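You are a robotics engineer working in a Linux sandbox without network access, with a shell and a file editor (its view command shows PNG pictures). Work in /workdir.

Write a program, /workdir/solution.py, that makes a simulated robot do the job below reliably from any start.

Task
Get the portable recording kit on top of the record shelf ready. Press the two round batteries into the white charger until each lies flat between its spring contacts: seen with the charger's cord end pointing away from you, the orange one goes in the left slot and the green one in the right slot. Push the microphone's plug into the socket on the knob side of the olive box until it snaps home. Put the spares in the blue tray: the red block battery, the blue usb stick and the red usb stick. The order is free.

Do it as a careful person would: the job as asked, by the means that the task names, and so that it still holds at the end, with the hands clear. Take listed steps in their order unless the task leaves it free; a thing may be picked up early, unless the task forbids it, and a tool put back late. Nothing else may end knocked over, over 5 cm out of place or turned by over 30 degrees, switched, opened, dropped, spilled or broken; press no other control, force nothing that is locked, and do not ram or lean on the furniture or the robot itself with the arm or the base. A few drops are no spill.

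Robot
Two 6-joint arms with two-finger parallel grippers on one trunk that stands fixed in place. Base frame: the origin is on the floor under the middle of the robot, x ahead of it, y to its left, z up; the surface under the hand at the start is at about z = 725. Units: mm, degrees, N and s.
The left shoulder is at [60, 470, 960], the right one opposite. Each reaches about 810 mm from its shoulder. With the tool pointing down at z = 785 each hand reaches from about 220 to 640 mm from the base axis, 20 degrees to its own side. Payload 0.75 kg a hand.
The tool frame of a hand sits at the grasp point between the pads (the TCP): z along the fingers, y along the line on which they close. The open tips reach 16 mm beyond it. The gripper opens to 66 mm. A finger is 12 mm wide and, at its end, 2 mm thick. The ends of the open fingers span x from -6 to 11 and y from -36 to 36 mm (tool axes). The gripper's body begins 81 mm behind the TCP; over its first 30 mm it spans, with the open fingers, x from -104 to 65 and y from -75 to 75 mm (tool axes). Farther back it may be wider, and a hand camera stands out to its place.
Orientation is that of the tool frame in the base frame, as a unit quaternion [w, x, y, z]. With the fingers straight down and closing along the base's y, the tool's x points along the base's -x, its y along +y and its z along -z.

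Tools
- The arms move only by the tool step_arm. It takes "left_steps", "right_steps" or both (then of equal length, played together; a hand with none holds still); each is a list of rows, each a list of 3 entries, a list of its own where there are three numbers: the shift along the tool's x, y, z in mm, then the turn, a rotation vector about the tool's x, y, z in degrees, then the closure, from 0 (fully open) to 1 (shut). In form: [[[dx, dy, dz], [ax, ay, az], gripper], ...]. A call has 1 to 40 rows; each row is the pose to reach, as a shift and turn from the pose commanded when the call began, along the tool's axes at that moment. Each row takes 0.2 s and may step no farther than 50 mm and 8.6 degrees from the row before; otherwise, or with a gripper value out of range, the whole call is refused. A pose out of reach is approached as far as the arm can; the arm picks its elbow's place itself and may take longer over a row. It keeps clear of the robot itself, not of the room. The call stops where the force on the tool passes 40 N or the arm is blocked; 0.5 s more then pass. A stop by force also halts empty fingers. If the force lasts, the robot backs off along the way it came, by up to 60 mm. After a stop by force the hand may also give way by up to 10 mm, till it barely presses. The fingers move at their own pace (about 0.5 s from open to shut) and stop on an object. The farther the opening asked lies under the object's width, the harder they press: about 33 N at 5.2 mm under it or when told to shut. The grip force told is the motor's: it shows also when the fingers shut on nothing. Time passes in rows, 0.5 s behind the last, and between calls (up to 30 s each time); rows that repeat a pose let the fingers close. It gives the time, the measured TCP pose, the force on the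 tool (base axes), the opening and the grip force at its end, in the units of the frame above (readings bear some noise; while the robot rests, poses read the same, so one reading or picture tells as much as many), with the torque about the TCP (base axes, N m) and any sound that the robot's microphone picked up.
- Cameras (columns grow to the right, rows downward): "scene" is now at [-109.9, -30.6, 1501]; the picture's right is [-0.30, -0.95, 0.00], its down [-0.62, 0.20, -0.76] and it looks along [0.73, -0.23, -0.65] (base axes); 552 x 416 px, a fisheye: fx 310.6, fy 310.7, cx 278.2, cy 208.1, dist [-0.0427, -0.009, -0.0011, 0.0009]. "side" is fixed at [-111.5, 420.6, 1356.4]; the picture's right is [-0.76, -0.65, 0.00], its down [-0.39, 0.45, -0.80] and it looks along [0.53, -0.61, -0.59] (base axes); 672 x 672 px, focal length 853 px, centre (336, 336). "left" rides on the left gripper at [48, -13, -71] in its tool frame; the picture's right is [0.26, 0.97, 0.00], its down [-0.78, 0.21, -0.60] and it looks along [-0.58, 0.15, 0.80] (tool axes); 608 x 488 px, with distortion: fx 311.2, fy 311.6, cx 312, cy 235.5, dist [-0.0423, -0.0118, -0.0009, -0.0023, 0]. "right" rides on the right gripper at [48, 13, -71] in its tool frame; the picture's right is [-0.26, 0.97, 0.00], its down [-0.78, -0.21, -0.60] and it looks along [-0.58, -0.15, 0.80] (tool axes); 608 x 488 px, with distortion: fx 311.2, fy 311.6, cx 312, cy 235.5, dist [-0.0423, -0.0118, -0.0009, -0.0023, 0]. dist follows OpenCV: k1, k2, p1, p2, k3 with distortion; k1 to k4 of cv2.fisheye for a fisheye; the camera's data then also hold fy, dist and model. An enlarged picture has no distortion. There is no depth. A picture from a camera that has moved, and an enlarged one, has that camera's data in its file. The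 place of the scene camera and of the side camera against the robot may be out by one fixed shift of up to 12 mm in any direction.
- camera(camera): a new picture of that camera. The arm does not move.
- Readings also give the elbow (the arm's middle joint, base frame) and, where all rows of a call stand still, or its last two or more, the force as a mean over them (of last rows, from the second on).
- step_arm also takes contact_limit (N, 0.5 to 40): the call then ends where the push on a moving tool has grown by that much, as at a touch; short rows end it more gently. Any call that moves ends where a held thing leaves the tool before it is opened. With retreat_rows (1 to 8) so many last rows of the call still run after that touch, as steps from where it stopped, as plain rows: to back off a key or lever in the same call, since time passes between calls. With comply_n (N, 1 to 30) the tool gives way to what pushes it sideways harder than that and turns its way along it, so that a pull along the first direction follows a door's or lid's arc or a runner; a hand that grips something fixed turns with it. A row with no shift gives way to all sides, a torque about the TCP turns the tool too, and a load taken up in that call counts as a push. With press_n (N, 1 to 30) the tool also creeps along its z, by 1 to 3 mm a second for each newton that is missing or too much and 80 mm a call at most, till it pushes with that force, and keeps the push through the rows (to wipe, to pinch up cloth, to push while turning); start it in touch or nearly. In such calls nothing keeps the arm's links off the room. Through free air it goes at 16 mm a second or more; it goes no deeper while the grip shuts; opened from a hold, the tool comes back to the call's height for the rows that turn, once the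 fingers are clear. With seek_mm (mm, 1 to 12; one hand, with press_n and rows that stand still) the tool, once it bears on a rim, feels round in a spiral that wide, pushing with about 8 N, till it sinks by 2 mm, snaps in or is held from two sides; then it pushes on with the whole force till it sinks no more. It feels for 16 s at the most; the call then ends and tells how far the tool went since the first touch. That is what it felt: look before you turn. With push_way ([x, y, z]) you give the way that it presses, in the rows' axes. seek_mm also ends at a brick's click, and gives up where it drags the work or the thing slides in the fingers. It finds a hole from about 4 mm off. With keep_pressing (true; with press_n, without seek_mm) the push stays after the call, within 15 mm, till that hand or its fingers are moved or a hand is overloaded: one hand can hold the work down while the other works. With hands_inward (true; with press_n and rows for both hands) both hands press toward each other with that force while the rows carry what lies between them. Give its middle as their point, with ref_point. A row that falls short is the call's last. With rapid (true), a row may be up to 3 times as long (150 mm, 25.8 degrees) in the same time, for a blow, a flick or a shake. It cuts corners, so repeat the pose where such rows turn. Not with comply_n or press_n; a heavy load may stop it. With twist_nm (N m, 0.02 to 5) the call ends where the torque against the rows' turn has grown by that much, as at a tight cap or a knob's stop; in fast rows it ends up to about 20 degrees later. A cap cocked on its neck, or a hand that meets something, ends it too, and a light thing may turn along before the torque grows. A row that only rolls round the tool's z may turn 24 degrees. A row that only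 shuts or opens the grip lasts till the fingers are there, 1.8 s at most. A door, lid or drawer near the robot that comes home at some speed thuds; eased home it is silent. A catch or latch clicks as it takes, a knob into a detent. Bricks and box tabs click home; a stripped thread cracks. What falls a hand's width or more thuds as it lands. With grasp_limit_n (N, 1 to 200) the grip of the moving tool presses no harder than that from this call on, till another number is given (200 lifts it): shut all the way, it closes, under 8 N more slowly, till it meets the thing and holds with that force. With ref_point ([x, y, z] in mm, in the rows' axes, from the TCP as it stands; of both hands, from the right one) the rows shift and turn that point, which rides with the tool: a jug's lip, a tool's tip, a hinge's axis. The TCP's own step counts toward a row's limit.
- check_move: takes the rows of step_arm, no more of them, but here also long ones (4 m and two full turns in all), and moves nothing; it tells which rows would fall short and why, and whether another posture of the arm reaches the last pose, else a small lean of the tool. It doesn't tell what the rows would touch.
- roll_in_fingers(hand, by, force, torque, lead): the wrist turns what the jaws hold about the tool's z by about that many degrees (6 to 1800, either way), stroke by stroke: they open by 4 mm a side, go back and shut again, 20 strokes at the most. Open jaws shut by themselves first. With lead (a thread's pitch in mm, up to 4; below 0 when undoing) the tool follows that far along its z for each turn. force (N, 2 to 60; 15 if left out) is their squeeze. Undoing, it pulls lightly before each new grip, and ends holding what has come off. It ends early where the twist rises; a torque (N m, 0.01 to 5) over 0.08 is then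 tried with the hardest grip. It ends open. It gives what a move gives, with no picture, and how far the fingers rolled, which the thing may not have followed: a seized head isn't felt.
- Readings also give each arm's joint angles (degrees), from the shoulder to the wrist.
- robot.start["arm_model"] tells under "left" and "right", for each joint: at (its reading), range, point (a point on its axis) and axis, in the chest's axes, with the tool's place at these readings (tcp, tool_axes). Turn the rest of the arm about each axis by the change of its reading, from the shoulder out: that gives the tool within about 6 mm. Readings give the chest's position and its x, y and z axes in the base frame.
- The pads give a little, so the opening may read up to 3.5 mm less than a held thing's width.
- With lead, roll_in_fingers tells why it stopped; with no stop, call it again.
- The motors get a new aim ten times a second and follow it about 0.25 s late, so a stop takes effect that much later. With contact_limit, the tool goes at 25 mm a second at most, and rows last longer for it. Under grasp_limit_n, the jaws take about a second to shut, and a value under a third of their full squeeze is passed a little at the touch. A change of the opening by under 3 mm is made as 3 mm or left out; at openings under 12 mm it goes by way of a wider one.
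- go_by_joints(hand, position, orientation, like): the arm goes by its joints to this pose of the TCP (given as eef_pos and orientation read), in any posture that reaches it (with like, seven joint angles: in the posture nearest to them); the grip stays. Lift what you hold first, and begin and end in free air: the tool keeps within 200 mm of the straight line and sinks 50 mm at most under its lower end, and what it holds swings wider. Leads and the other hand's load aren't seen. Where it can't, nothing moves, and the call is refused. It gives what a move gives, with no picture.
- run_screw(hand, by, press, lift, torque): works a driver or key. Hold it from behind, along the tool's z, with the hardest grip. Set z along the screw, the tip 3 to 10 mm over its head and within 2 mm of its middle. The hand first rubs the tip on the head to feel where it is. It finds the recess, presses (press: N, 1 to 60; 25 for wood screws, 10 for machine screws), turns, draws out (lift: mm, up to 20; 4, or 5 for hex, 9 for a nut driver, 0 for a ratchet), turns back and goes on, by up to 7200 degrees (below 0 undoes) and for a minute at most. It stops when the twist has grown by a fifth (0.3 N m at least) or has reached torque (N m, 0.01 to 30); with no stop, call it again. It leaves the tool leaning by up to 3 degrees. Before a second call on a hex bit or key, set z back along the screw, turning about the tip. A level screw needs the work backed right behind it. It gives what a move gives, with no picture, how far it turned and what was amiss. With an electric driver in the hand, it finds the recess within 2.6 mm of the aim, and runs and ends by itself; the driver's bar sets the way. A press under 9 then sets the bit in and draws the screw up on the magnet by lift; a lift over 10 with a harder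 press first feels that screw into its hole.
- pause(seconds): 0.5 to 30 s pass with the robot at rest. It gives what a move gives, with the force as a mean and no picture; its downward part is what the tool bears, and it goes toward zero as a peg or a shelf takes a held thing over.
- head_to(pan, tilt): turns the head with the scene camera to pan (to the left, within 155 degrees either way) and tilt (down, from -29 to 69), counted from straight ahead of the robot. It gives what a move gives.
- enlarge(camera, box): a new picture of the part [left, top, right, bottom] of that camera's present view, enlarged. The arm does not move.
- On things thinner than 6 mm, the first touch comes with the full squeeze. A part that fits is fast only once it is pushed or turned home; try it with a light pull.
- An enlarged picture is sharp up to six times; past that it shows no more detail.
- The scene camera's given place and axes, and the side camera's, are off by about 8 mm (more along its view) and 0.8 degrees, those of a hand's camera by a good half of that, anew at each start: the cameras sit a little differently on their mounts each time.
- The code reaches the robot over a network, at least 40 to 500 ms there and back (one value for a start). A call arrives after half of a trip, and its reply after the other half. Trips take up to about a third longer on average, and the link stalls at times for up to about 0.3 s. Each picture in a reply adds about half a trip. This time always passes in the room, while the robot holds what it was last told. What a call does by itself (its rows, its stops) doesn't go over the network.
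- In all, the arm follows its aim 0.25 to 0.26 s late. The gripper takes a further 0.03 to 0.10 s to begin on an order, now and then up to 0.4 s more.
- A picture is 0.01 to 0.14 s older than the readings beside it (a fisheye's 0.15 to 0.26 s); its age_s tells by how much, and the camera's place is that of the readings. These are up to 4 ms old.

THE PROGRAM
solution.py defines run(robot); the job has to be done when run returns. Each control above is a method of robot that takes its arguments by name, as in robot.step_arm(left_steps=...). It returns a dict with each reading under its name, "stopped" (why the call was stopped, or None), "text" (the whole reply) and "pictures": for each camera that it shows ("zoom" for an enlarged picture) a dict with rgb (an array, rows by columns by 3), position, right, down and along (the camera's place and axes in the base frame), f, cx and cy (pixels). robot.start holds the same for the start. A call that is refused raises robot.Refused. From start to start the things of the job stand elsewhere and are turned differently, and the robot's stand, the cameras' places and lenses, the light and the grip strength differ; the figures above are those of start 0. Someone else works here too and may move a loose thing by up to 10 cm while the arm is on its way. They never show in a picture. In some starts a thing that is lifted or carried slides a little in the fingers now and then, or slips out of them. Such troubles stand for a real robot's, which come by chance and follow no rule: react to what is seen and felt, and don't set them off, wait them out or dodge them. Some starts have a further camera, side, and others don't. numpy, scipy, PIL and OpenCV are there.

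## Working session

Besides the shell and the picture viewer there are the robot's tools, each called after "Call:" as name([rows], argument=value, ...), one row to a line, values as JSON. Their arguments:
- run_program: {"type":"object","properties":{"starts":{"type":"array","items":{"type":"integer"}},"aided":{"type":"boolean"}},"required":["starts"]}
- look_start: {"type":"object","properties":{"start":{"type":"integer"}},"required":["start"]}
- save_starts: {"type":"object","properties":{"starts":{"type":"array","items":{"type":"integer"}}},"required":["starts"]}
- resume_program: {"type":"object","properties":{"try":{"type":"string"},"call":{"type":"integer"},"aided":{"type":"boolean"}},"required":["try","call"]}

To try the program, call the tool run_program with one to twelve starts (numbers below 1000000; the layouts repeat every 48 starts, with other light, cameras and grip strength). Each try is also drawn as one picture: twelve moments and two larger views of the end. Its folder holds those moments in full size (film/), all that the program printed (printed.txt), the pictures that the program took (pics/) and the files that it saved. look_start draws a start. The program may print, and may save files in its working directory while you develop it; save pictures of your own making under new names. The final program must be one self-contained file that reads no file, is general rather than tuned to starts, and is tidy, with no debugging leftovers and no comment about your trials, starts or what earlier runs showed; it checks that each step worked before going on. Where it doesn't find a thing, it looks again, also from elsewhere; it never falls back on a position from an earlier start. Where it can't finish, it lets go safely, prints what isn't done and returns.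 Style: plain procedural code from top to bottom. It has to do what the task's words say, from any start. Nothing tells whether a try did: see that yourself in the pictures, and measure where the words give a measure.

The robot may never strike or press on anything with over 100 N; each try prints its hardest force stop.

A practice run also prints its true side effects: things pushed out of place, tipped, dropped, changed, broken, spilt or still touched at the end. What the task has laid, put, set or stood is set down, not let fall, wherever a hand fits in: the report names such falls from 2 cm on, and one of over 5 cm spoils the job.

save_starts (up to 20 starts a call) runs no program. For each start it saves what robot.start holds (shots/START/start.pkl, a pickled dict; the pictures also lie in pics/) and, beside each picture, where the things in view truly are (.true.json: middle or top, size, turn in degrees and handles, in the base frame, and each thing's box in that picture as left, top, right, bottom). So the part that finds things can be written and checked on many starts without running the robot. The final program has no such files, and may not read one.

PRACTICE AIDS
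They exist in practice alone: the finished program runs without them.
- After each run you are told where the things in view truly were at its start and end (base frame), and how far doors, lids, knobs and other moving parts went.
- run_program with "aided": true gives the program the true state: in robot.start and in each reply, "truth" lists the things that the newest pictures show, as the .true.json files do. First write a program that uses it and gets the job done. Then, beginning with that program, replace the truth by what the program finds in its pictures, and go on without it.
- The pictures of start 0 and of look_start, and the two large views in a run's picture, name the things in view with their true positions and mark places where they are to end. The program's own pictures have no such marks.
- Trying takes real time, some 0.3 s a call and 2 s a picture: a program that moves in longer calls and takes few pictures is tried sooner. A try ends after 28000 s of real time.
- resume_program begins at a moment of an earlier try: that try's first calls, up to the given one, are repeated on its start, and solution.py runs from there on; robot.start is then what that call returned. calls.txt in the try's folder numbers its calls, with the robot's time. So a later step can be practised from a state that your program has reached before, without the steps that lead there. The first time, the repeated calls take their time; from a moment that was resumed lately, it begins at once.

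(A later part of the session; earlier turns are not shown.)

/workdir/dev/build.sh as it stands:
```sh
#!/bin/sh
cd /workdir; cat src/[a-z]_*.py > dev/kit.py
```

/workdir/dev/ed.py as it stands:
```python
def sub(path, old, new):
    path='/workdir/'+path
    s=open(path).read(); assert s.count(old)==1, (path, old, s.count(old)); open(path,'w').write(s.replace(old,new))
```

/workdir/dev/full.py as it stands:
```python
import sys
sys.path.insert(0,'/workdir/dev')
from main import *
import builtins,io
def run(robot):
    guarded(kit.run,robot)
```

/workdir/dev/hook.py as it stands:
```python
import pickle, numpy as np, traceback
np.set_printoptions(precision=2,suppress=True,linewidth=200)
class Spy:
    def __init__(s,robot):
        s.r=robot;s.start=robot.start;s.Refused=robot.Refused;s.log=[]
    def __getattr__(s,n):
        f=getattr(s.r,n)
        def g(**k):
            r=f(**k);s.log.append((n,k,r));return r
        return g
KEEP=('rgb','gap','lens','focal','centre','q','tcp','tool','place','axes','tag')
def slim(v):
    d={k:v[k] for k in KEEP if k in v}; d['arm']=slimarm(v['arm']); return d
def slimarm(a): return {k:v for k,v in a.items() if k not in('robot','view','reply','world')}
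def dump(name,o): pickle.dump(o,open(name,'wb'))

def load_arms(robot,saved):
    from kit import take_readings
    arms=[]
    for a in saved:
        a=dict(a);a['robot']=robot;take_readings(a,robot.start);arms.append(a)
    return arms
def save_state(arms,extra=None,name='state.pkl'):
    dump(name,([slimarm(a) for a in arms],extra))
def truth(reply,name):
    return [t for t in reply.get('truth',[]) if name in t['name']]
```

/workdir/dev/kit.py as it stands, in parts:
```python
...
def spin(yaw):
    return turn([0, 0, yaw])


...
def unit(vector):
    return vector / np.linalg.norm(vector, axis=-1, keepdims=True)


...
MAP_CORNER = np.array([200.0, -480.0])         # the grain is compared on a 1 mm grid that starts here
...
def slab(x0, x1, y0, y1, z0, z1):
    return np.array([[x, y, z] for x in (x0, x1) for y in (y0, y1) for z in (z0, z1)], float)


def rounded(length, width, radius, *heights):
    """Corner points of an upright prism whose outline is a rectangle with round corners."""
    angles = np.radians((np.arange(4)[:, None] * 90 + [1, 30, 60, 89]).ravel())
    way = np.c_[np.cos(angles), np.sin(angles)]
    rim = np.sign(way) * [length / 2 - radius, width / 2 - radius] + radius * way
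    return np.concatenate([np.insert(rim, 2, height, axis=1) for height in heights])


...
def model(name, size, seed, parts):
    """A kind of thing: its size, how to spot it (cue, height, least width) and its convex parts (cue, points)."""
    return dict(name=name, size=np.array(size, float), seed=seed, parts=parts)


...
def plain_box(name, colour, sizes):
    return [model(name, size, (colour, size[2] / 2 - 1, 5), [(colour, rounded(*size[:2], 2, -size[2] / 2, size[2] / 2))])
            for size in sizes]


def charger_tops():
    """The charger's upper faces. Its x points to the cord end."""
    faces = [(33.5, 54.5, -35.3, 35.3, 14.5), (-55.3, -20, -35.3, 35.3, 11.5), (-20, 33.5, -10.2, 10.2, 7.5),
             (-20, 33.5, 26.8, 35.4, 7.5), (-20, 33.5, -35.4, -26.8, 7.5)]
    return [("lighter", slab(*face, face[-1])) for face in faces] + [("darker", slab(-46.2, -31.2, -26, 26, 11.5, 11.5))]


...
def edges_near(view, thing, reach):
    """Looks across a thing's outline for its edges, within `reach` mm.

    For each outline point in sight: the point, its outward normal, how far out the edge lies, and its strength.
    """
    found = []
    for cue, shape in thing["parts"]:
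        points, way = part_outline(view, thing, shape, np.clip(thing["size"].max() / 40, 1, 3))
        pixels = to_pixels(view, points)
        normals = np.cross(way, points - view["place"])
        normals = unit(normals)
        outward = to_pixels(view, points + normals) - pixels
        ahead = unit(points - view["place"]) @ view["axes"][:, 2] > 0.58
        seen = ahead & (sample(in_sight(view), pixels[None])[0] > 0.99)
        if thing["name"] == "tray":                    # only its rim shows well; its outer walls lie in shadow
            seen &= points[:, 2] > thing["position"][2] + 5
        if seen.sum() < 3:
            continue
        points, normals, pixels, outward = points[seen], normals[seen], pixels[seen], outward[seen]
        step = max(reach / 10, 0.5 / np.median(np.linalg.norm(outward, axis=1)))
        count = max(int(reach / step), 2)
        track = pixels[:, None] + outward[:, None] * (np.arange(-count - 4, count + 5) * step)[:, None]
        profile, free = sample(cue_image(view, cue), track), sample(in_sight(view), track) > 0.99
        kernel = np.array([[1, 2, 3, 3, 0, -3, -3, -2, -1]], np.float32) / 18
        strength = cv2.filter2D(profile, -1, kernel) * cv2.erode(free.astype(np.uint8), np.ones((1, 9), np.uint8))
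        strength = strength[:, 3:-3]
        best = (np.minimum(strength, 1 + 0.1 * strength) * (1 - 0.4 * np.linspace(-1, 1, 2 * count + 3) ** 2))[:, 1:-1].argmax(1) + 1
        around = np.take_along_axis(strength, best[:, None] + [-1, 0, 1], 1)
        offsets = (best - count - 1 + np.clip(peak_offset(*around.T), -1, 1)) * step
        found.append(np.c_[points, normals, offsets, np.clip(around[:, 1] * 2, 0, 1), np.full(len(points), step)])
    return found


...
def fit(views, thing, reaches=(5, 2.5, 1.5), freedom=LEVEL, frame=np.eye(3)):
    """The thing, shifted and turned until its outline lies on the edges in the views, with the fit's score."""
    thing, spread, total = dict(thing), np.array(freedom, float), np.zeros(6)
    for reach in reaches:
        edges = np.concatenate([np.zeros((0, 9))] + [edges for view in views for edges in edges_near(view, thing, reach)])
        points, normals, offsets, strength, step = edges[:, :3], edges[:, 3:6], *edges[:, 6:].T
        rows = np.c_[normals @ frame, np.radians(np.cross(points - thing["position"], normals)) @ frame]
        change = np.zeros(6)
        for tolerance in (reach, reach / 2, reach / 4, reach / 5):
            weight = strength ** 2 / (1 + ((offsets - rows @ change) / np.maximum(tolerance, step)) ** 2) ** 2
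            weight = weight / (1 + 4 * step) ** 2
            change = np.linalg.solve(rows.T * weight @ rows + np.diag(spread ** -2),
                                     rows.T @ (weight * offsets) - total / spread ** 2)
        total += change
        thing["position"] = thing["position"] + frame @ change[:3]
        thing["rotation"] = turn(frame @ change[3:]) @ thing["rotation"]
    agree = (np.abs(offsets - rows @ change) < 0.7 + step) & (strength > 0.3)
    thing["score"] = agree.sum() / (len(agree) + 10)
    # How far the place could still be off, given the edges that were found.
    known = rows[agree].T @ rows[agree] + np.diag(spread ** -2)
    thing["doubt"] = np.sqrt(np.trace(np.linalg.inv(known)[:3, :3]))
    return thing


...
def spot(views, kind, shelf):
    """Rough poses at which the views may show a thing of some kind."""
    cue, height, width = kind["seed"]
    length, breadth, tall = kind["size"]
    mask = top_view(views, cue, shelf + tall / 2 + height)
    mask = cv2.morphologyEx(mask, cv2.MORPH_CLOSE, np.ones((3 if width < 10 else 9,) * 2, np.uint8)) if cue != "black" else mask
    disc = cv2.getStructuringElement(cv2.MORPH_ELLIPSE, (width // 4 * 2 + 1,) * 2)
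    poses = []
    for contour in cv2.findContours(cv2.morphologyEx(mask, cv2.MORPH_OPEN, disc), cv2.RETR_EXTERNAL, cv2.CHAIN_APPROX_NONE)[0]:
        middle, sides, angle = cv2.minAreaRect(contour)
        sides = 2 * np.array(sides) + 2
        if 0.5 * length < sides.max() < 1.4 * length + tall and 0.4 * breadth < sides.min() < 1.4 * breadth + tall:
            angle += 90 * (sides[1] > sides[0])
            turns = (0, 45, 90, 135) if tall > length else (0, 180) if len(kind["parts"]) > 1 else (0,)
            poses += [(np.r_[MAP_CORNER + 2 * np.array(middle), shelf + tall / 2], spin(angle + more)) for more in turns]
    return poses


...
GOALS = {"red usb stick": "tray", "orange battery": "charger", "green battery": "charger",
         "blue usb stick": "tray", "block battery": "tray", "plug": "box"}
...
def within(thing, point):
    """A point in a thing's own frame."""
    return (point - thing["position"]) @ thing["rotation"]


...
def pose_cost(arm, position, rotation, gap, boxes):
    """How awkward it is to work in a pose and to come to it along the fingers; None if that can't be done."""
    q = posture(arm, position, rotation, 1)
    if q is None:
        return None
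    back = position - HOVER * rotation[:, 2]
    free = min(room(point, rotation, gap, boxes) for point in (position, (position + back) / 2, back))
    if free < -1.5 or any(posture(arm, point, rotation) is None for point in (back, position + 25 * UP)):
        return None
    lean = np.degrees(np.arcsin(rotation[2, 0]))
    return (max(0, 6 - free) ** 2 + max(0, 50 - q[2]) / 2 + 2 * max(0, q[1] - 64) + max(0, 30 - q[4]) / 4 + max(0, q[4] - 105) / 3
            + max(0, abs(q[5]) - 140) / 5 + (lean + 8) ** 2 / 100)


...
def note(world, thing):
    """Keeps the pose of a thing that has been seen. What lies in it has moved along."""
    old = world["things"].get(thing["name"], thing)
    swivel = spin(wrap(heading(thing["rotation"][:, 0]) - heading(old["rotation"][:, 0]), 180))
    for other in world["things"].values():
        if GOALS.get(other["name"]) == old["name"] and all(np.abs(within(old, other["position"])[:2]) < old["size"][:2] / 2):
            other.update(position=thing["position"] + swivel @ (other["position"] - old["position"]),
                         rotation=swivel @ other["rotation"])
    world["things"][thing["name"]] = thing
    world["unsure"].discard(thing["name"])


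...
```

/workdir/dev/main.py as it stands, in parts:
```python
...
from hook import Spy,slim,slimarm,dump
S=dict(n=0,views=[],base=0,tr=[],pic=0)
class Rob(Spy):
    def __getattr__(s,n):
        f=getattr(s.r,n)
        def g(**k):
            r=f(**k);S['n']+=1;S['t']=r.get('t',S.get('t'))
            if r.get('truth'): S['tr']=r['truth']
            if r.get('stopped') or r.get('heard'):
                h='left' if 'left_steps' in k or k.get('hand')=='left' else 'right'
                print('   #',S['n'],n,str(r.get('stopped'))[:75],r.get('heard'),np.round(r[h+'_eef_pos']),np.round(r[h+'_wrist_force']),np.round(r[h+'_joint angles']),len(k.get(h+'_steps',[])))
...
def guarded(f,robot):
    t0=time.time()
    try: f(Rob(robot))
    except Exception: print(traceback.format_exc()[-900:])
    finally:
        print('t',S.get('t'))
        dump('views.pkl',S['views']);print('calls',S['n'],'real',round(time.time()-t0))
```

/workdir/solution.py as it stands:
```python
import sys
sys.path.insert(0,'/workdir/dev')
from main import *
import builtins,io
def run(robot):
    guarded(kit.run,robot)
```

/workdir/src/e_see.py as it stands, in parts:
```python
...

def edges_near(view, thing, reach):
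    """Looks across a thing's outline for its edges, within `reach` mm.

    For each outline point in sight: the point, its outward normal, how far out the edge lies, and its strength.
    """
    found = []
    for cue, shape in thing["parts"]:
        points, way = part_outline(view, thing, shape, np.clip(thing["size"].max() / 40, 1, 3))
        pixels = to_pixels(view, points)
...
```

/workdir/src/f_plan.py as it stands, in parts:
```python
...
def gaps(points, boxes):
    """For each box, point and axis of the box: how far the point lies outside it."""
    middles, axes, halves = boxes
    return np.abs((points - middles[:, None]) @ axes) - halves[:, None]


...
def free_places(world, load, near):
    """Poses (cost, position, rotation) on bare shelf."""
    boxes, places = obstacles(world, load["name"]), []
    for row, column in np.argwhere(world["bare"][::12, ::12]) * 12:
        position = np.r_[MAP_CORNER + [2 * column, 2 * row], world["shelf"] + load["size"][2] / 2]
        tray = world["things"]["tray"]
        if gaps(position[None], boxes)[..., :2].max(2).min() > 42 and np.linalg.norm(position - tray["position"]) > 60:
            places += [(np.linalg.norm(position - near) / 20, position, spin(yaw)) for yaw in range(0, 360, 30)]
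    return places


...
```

```bash
cd /workdir/dev && python3 - <<'EOF'
from ed import sub
sub('src/e_see.py','''    return [model(name, size, (colour, size[2] / 2 - 1, 5), [(colour, rounded(*size[:2], 2, -size[2] / 2, size[2] / 2))])
            for size in sizes]''','''    return [model(name, (x, y, z), (colour, z / 2 - 1, 5), [(colour, rounded(x, y, 2, -z / 2, z / 2))])
            for x, y, z in sizes]''')
sub('src/e_see.py','''    return [("lighter", slab(*face, face[-1])) for face in faces] + [("darker", slab(-46.2, -31.2, -26, 26, 11.5, 11.5))]''',
'''    display = slab(-46.2, -31.2, -26, 26, 11.5, 11.5)
    return [("lighter", slab(*face, face[-1])) for face in faces] + [("darker", display)]''')
sub('src/e_see.py','''        best = (np.minimum(strength, 1 + 0.1 * strength) * (1 - 0.4 * np.linspace(-1, 1, 2 * count + 3) ** 2))[:, 1:-1].argmax(1) + 1
''','''        nearness = 1 - 0.4 * np.linspace(-1, 1, 2 * count + 3) ** 2
        best = (np.minimum(strength, 1 + 0.1 * strength) * nearness)[:, 1:-1].argmax(1) + 1
''')
sub('src/e_see.py','''        normals = np.cross(way, points - view["place"])
        normals = unit(normals)
''','''        normals = unit(np.cross(way, points - view["place"]))
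''')
sub('src/e_see.py','''        edges = np.concatenate([np.zeros((0, 9))] + [edges for view in views for edges in edges_near(view, thing, reach)])
''','''        edges = np.concatenate([edges_near(view, thing, reach) for view in views])
''')
sub('src/e_see.py','''    found = []
    for cue, shape in thing["parts"]:''','''    found = [np.zeros((0, 9))]
    for cue, shape in thing["parts"]:''')
sub('src/e_see.py','''np.full(len(points), step)])
    return found''','''np.full(len(points), step)])
    return np.concatenate(found)''')
sub('src/e_see.py','''    mask = cv2.morphologyEx(mask, cv2.MORPH_CLOSE, np.ones((3 if width < 10 else 9,) * 2, np.uint8)) if cue != "black" else mask
    disc = cv2.getStructuringElement(cv2.MORPH_ELLIPSE, (width // 4 * 2 + 1,) * 2)
    poses = []
    for contour in cv2.findContours(cv2.morphologyEx(mask, cv2.MORPH_OPEN, disc), cv2.RETR_EXTERNAL, cv2.CHAIN_APPROX_NONE)[0]:
''','''    if cue != "black":                                 # closing would join the plug to its cord
        mask = cv2.morphologyEx(mask, cv2.MORPH_CLOSE, np.ones((3 if width < 10 else 9,) * 2, np.uint8))
    disc = cv2.getStructuringElement(cv2.MORPH_ELLIPSE, (width // 4 * 2 + 1,) * 2)
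    mask, poses = cv2.morphologyEx(mask, cv2.MORPH_OPEN, disc), []
    for contour in cv2.findContours(mask, cv2.RETR_EXTERNAL, cv2.CHAIN_APPROX_NONE)[0]:
''')
sub('src/e_see.py','''            poses += [(np.r_[MAP_CORNER + 2 * np.array(middle), shelf + tall / 2], spin(angle + more)) for more in turns]
''','''            position = np.r_[MAP_CORNER + 2 * np.array(middle), shelf + tall / 2]
            poses += [(position, spin(angle + more)) for more in turns]
''')
sub('src/f_plan.py','''    return (max(0, 6 - free) ** 2 + max(0, 50 - q[2]) / 2 + 2 * max(0, q[1] - 64) + max(0, 30 - q[4]) / 4 + max(0, q[4] - 105) / 3
            + max(0, abs(q[5]) - 140) / 5 + (lean + 8) ** 2 / 100)
''','''    strain = (2 * max(0, q[1] - 64) + max(0, 50 - q[2]) / 2 + max(0, 30 - q[4]) / 4 + max(0, q[4] - 105) / 3
              + max(0, abs(q[5]) - 140) / 5)
    return strain + max(0, 6 - free) ** 2 + (lean + 8) ** 2 / 100
''')
sub('src/g_act.py','''        if GOALS.get(other["name"]) == old["name"] and all(np.abs(within(old, other["position"])[:2]) < old["size"][:2] / 2):
''','''        inside = np.abs(within(old, other["position"])) < old["size"] / 2
        if GOALS.get(other["name"]) == old["name"] and inside[:2].all():
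''')
EOF
cd /workdir && sh dev/build.sh && awk 'length>120{print FILENAME": "FNR": "length}' src/*.py; grep -n "edges_near" dev/*.py | grep -v kit.py | head; cat > dev/unused.py <<'EOF'
import ast,collections
src=open('/workdir/dev/kit.py').read();t=ast.parse(src)
uses=collections.Counter(n.id for n in ast.walk(t) if isinstance(n,ast.Name) and isinstance(n.ctx,ast.Load))
for n in t.body:
    names=[n.name] if isinstance(n,(ast.FunctionDef,ast.ClassDef)) else [x.id for x in n.targets if isinstance(x,ast.Name)] if isinstance(n,ast.Assign) else [a.asname or a.name for a in n.names] if isinstance(n,(ast.Import,ast.ImportFrom)) else []
    for k in names:
        if not uses[k]: print('unused',k)
    if isinstance(n,ast.FunctionDef):
        st={x.id for x in ast.walk(n) if isinstance(x,ast.Name) and isinstance(x.ctx,ast.Store)}|{a.arg for a in n.args.args}
        ld={x.id for x in ast.walk(n) if isinstance(x,ast.Name) and isinstance(x.ctx,ast.Load)}
        if st-ld-{'_'}: print(n.name,'unused locals',st-ld-{'_'})
EOF
python3 dev/unused.py
```

```text
dev/t24.py:12:        E=np.r_[edges_near(V[1],a,.8),edges_near(V[3],b,.8)]
dev/t26.py:9:        E=edges_near(v,dict(t,parts=t['parts'][:1]),1.5)[0];print(np.round(E[::3,6],1))
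dev/t36.py:3:old_edges=kit.edges_near
dev/t36.py:23:            kit.edges_near=f
unused run
```

```bash
cd /workdir/dev && python3 - <<'EOF'
from ed import sub
sub('src/e_see.py','''def edges_near(view, thing, reach):''','''def edges_near(views, thing, reach):''')
sub('src/e_see.py','''    for cue, shape in thing["parts"]:
        points, way''','''    for view, (cue, shape) in product(views, thing["parts"]):
        points, way''')
sub('src/e_see.py','''        edges = np.concatenate([edges_near(view, thing, reach) for view in views])
''','''        edges = edges_near(views, thing, reach)
''')
sub('src/f_plan.py','''        tray = world["things"]["tray"]
        if gaps(position[None], boxes)[..., :2].max(2).min() > 42 and np.linalg.norm(position - tray["position"]) > 60:
''','''        if gaps(position[None], boxes)[..., :2].max(2).min() > 42:
''')
EOF
grep -n "def free_places" -A10 ../src/f_plan.py
```

```text
168:def free_places(world, load, near):
169-    """Poses (cost, position, rotation) on bare shelf."""
170-    boxes, places = obstacles(world, load["name"]), []
171-    for row, column in np.argwhere(world["bare"][::12, ::12]) * 12:
172-        position = np.r_[MAP_CORNER + [2 * column, 2 * row], world["shelf"] + load["size"][2] / 2]
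173-        if gaps(position[None], boxes)[..., :2].max(2).min() > 42:
174-            places += [(np.linalg.norm(position - near) / 20, position, spin(yaw)) for yaw in range(0, 360, 30)]
175-    return places
176-
177-
178-def goal_places(world, load):
```

```bash
cd /workdir/dev && python3 - <<'EOF'
from ed import sub
sub('dev/main.py','''S=dict(n=0,views=[],base=0,tr=[],pic=0)
''','''S=dict(n=0,views=[],base=0,tr=[],pic=0)
import builtins
def print(*a,**k):
    with open('log.txt','a') as f: builtins.print(*a,**k,file=f)
def kit_print(*a):
    print(S['n'],'!!',*a)
    if not str(a[0]).startswith('calibration'): builtins.print(S['n'],*a)
kit.print=kit_print
''')
sub('dev/main.py','''    except Exception: print(traceback.format_exc()[-900:])''','''    except Exception: kit_print(traceback.format_exc()[-900:])''')
EOF
cd /workdir && sh dev/build.sh && cp dev/kit.py solution.py && python3 -c "
import sys; sys.path.insert(0,'dev'); import kit, main"; cp -r src src_bak_1240
```

```text
(no output)
```

Call:
run_program(starts=[49,50])

```text
start 49: the program ran to its end; ended at 559 s after 276 calls; force stops 1, the hardest at 40 N; side effects: none; picture: runs/044_start49/film.png
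truly, at the start (base frame, mm): rechargeable battery middle [314.0, -167.0, 732.0], turned -94.0 degrees; first charger slot top [449.0, -57.0, 743.0], turned 90.0 degrees; rechargeable battery middle [294.0, -70.0, 732.0], turned -148.0 degrees; second charger slot top [411.0, -57.0, 743.0], turned 90.0 degrees; usb stick middle [351.0, 140.0, 729.0], turned 90.0 degrees; blue battery tray middle [482.0, 204.0, 732.0], turned 107.0 degrees; usb stick middle [571.0, 70.0, 729.0], turned 90.0 degrees; block battery middle [338.0, 101.0, 749.0], turned 97.0 degrees; microphone plug middle [358.0, -200.0, 731.0], turned 90.0 degrees; interface input socket middle [457.0, -164.0, 748.0], turned -90.0 degrees; battery charger middle [430.0, -50.0, 739.0], turned 180.0 degrees; interface gain knob middle [449.0, -200.0, 748.0], turned to 135.0 degrees (shut 0.0, open 270.0); interface volume knob middle [449.0, -280.0, 753.0], turned to 135.0 degrees (shut 0.0, open 270.0); olive audio interface middle [520.0, -230.0, 751.0], turned -90.0 degrees; microphone cord middle [419.0, -322.0, 742.0]; charger mains cord middle [542.0, -115.0, 729.0]
truly, at the end (base frame, mm): rechargeable battery middle [445.0, -60.0, 750.0], turned 91.0 degrees; first charger slot top [447.0, -61.0, 743.0], turned 91.0 degrees; rechargeable battery middle [410.0, -60.0, 750.0], turned 91.0 degrees; second charger slot top [409.0, -61.0, 743.0], turned 91.0 degrees; usb stick middle [472.0, 234.0, 733.0], turned -73.0 degrees; blue battery tray middle [483.0, 203.0, 732.0], turned 107.0 degrees; usb stick middle [494.0, 167.0, 733.0], turned 108.0 degrees; block battery middle [494.0, 206.0, 753.0], turned 168.0 degrees; microphone plug middle [439.0, -158.0, 748.0], turned -87.0 degrees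; interface input socket middle [458.0, -157.0, 748.0], turned -87.0 degrees; microphone cord middle [402.0, -325.0, 740.0]; headphones middle [450.0, 410.0, 762.0], turned 90.0 degrees; interface volume knob middle [456.0, -273.0, 752.0], turned to 135.0 degrees (shut 0.0, open 270.0); interface gain knob middle [452.0, -193.0, 748.0], turned to 135.0 degrees (shut 0.0, open 270.0); microphone middle [521.0, -465.0, 744.0], turned 87.0 degrees; olive audio interface middle [525.0, -220.0, 751.0], turned -87.0 degrees
truly, parts that move: interface gain knob turns from 0 (shut) to 270 (open) degrees: 135 at the start, 135 to 135 on the way, 135 at the end; interface volume knob turns from 0 (shut) to 270 (open) degrees: 135 at the start, 135 to 135 on the way, 135 at the end
calibration: 57 pairs of views agree within 0.22 mm
calibration: 197 pairs of views agree within 0.18 mm
calibration: 196 pairs of views agree within 0.18 mm
The recording kit is ready.

start 50: the program ran to its end; ended at 610 s after 279 calls; force stops 1, the hardest at 40 N; side effects: none; picture: runs/044_start50/film.png
truly, at the start (base frame, mm): rechargeable battery middle [314.0, -147.0, 732.0], turned 136.0 degrees; first charger slot top [449.0, -57.0, 743.0], turned 90.0 degrees; rechargeable battery middle [395.0, 58.0, 732.0], turned 19.0 degrees; second charger slot top [411.0, -57.0, 743.0], turned 90.0 degrees; usb stick middle [351.0, 140.0, 729.0], turned 90.0 degrees; blue battery tray middle [524.0, 202.0, 732.0], turned 23.0 degrees; usb stick middle [571.0, 70.0, 729.0], turned 90.0 degrees; block battery middle [296.0, 74.0, 749.0], turned 158.0 degrees; microphone plug middle [358.0, -200.0, 731.0], turned 90.0 degrees; interface input socket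 middle [457.0, -164.0, 748.0], turned -90.0 degrees; headphones middle [450.0, 410.0, 762.0], turned 90.0 degrees; interface gain knob middle [449.0, -200.0, 748.0], turned to 135.0 degrees (shut 0.0, open 270.0); battery charger middle [430.0, -50.0, 739.0], turned 180.0 degrees; interface volume knob middle [449.0, -280.0, 753.0], turned to 135.0 degrees (shut 0.0, open 270.0); olive audio interface middle [520.0, -230.0, 751.0], turned -90.0 degrees; microphone cord middle [419.0, -322.0, 742.0]
truly, at the end (base frame, mm): rechargeable battery middle [450.0, -59.0, 750.0], turned -89.0 degrees; first charger slot top [449.0, -59.0, 743.0], turned 91.0 degrees; rechargeable battery middle [413.0, -58.0, 750.0], turned -89.0 degrees; second charger slot top [411.0, -59.0, 743.0], turned 91.0 degrees; usb stick middle [495.0, 186.0, 733.0], turned 23.0 degrees; blue battery tray middle [529.0, 199.0, 732.0], turned 23.0 degrees; usb stick middle [562.0, 215.0, 733.0], turned 24.0 degrees; block battery middle [524.0, 217.0, 753.0], turned 24.0 degrees; microphone plug middle [439.0, -163.0, 748.0], turned -87.0 degrees; interface input socket middle [459.0, -162.0, 748.0], turned -87.0 degrees; microphone cord middle [402.0, -329.0, 740.0]; headphones middle [450.0, 410.0, 762.0], turned 90.0 degrees; interface volume knob middle [456.0, -278.0, 752.0], turned to 135.0 degrees (shut 0.0, open 270.0); interface gain knob middle [452.0, -198.0, 748.0], turned to 135.0 degrees (shut 0.0, open 270.0); microphone middle [521.0, -465.0, 744.0], turned 87.0 degrees; olive audio interface middle [525.0, -225.0, 751.0], turned -87.0 degrees
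truly, parts that move: interface gain knob turns from 0 (shut) to 270 (open) degrees: 135 at the start, 135 to 135 on the way, 135 at the end; interface volume knob turns from 0 (shut) to 270 (open) degrees: 135 at the start, 135 to 135 on the way, 135 at the end
calibration: 56 pairs of views agree within 0.26 mm
calibration: 170 pairs of views agree within 0.22 mm
calibration: 164 pairs of views agree within 0.20 mm
The recording kit is ready.
```

```bash
cd /workdir && ls runs/044_start50/pics | tail -12; python3 - <<'EOF'
import cv2,glob,numpy as np
f=sorted(glob.glob('/workdir/runs/044_start50/pics/*.png'))[-4:]
ims=[cv2.imread(x) for x in f];print([i.shape for i in ims])
cv2.imwrite('/workdir/view/end.png',np.vstack([np.hstack(ims[:2]),np.hstack(ims[2:])]))
EOF
```

```text
305_right.json
305_right.png
307_right.json
307_right.png
309_right.json
309_right.png
312_right.json
312_right.png
316_left.json
316_left.png
318_left.json
318_left.png
[(488, 608, 3), (488, 608, 3), (488, 608, 3), (488, 608, 3)]
```

View /workdir/view/end.png

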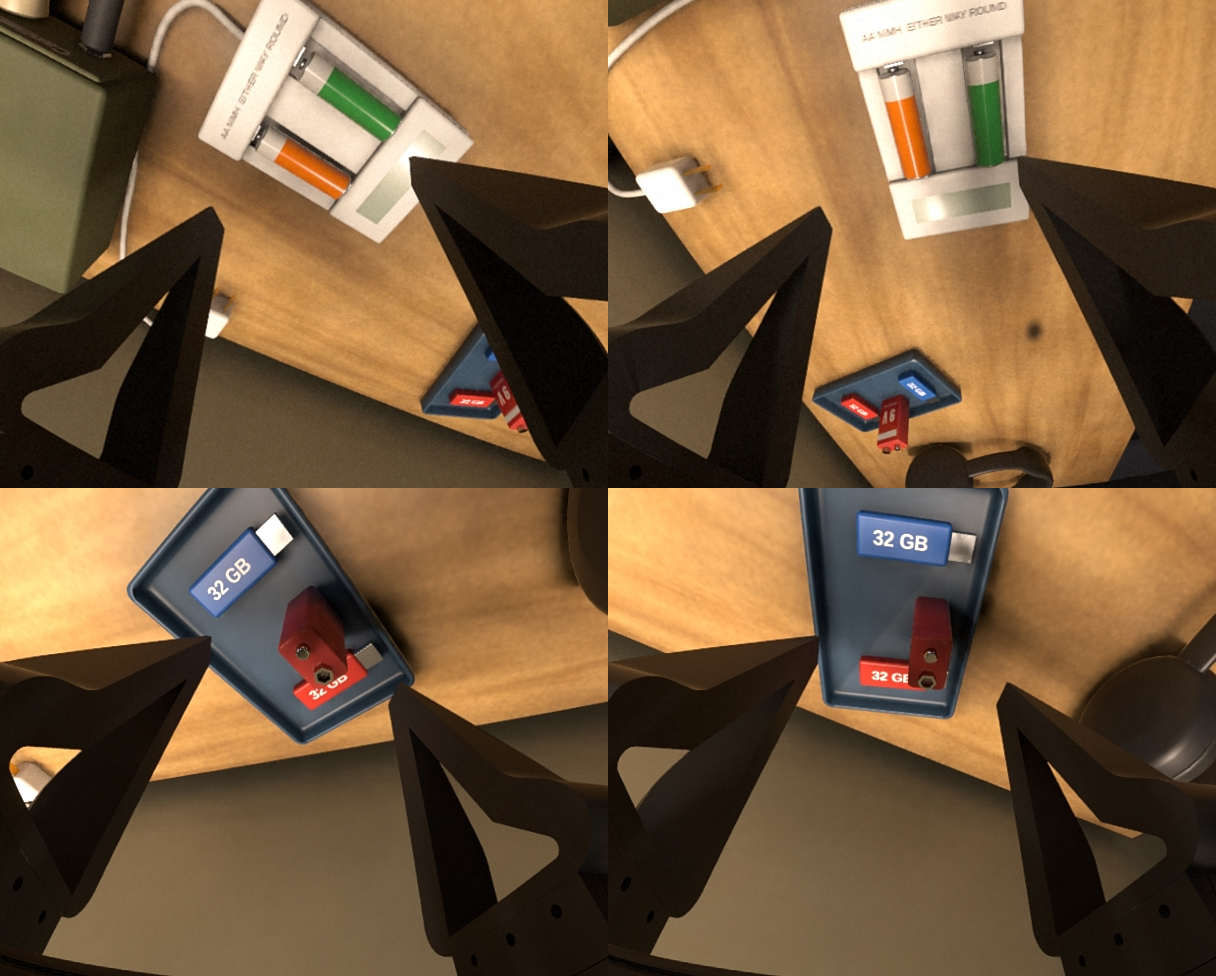

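```bash
cd /workdir && cp dev/full.py solution.py
```

```text
(no output)
```

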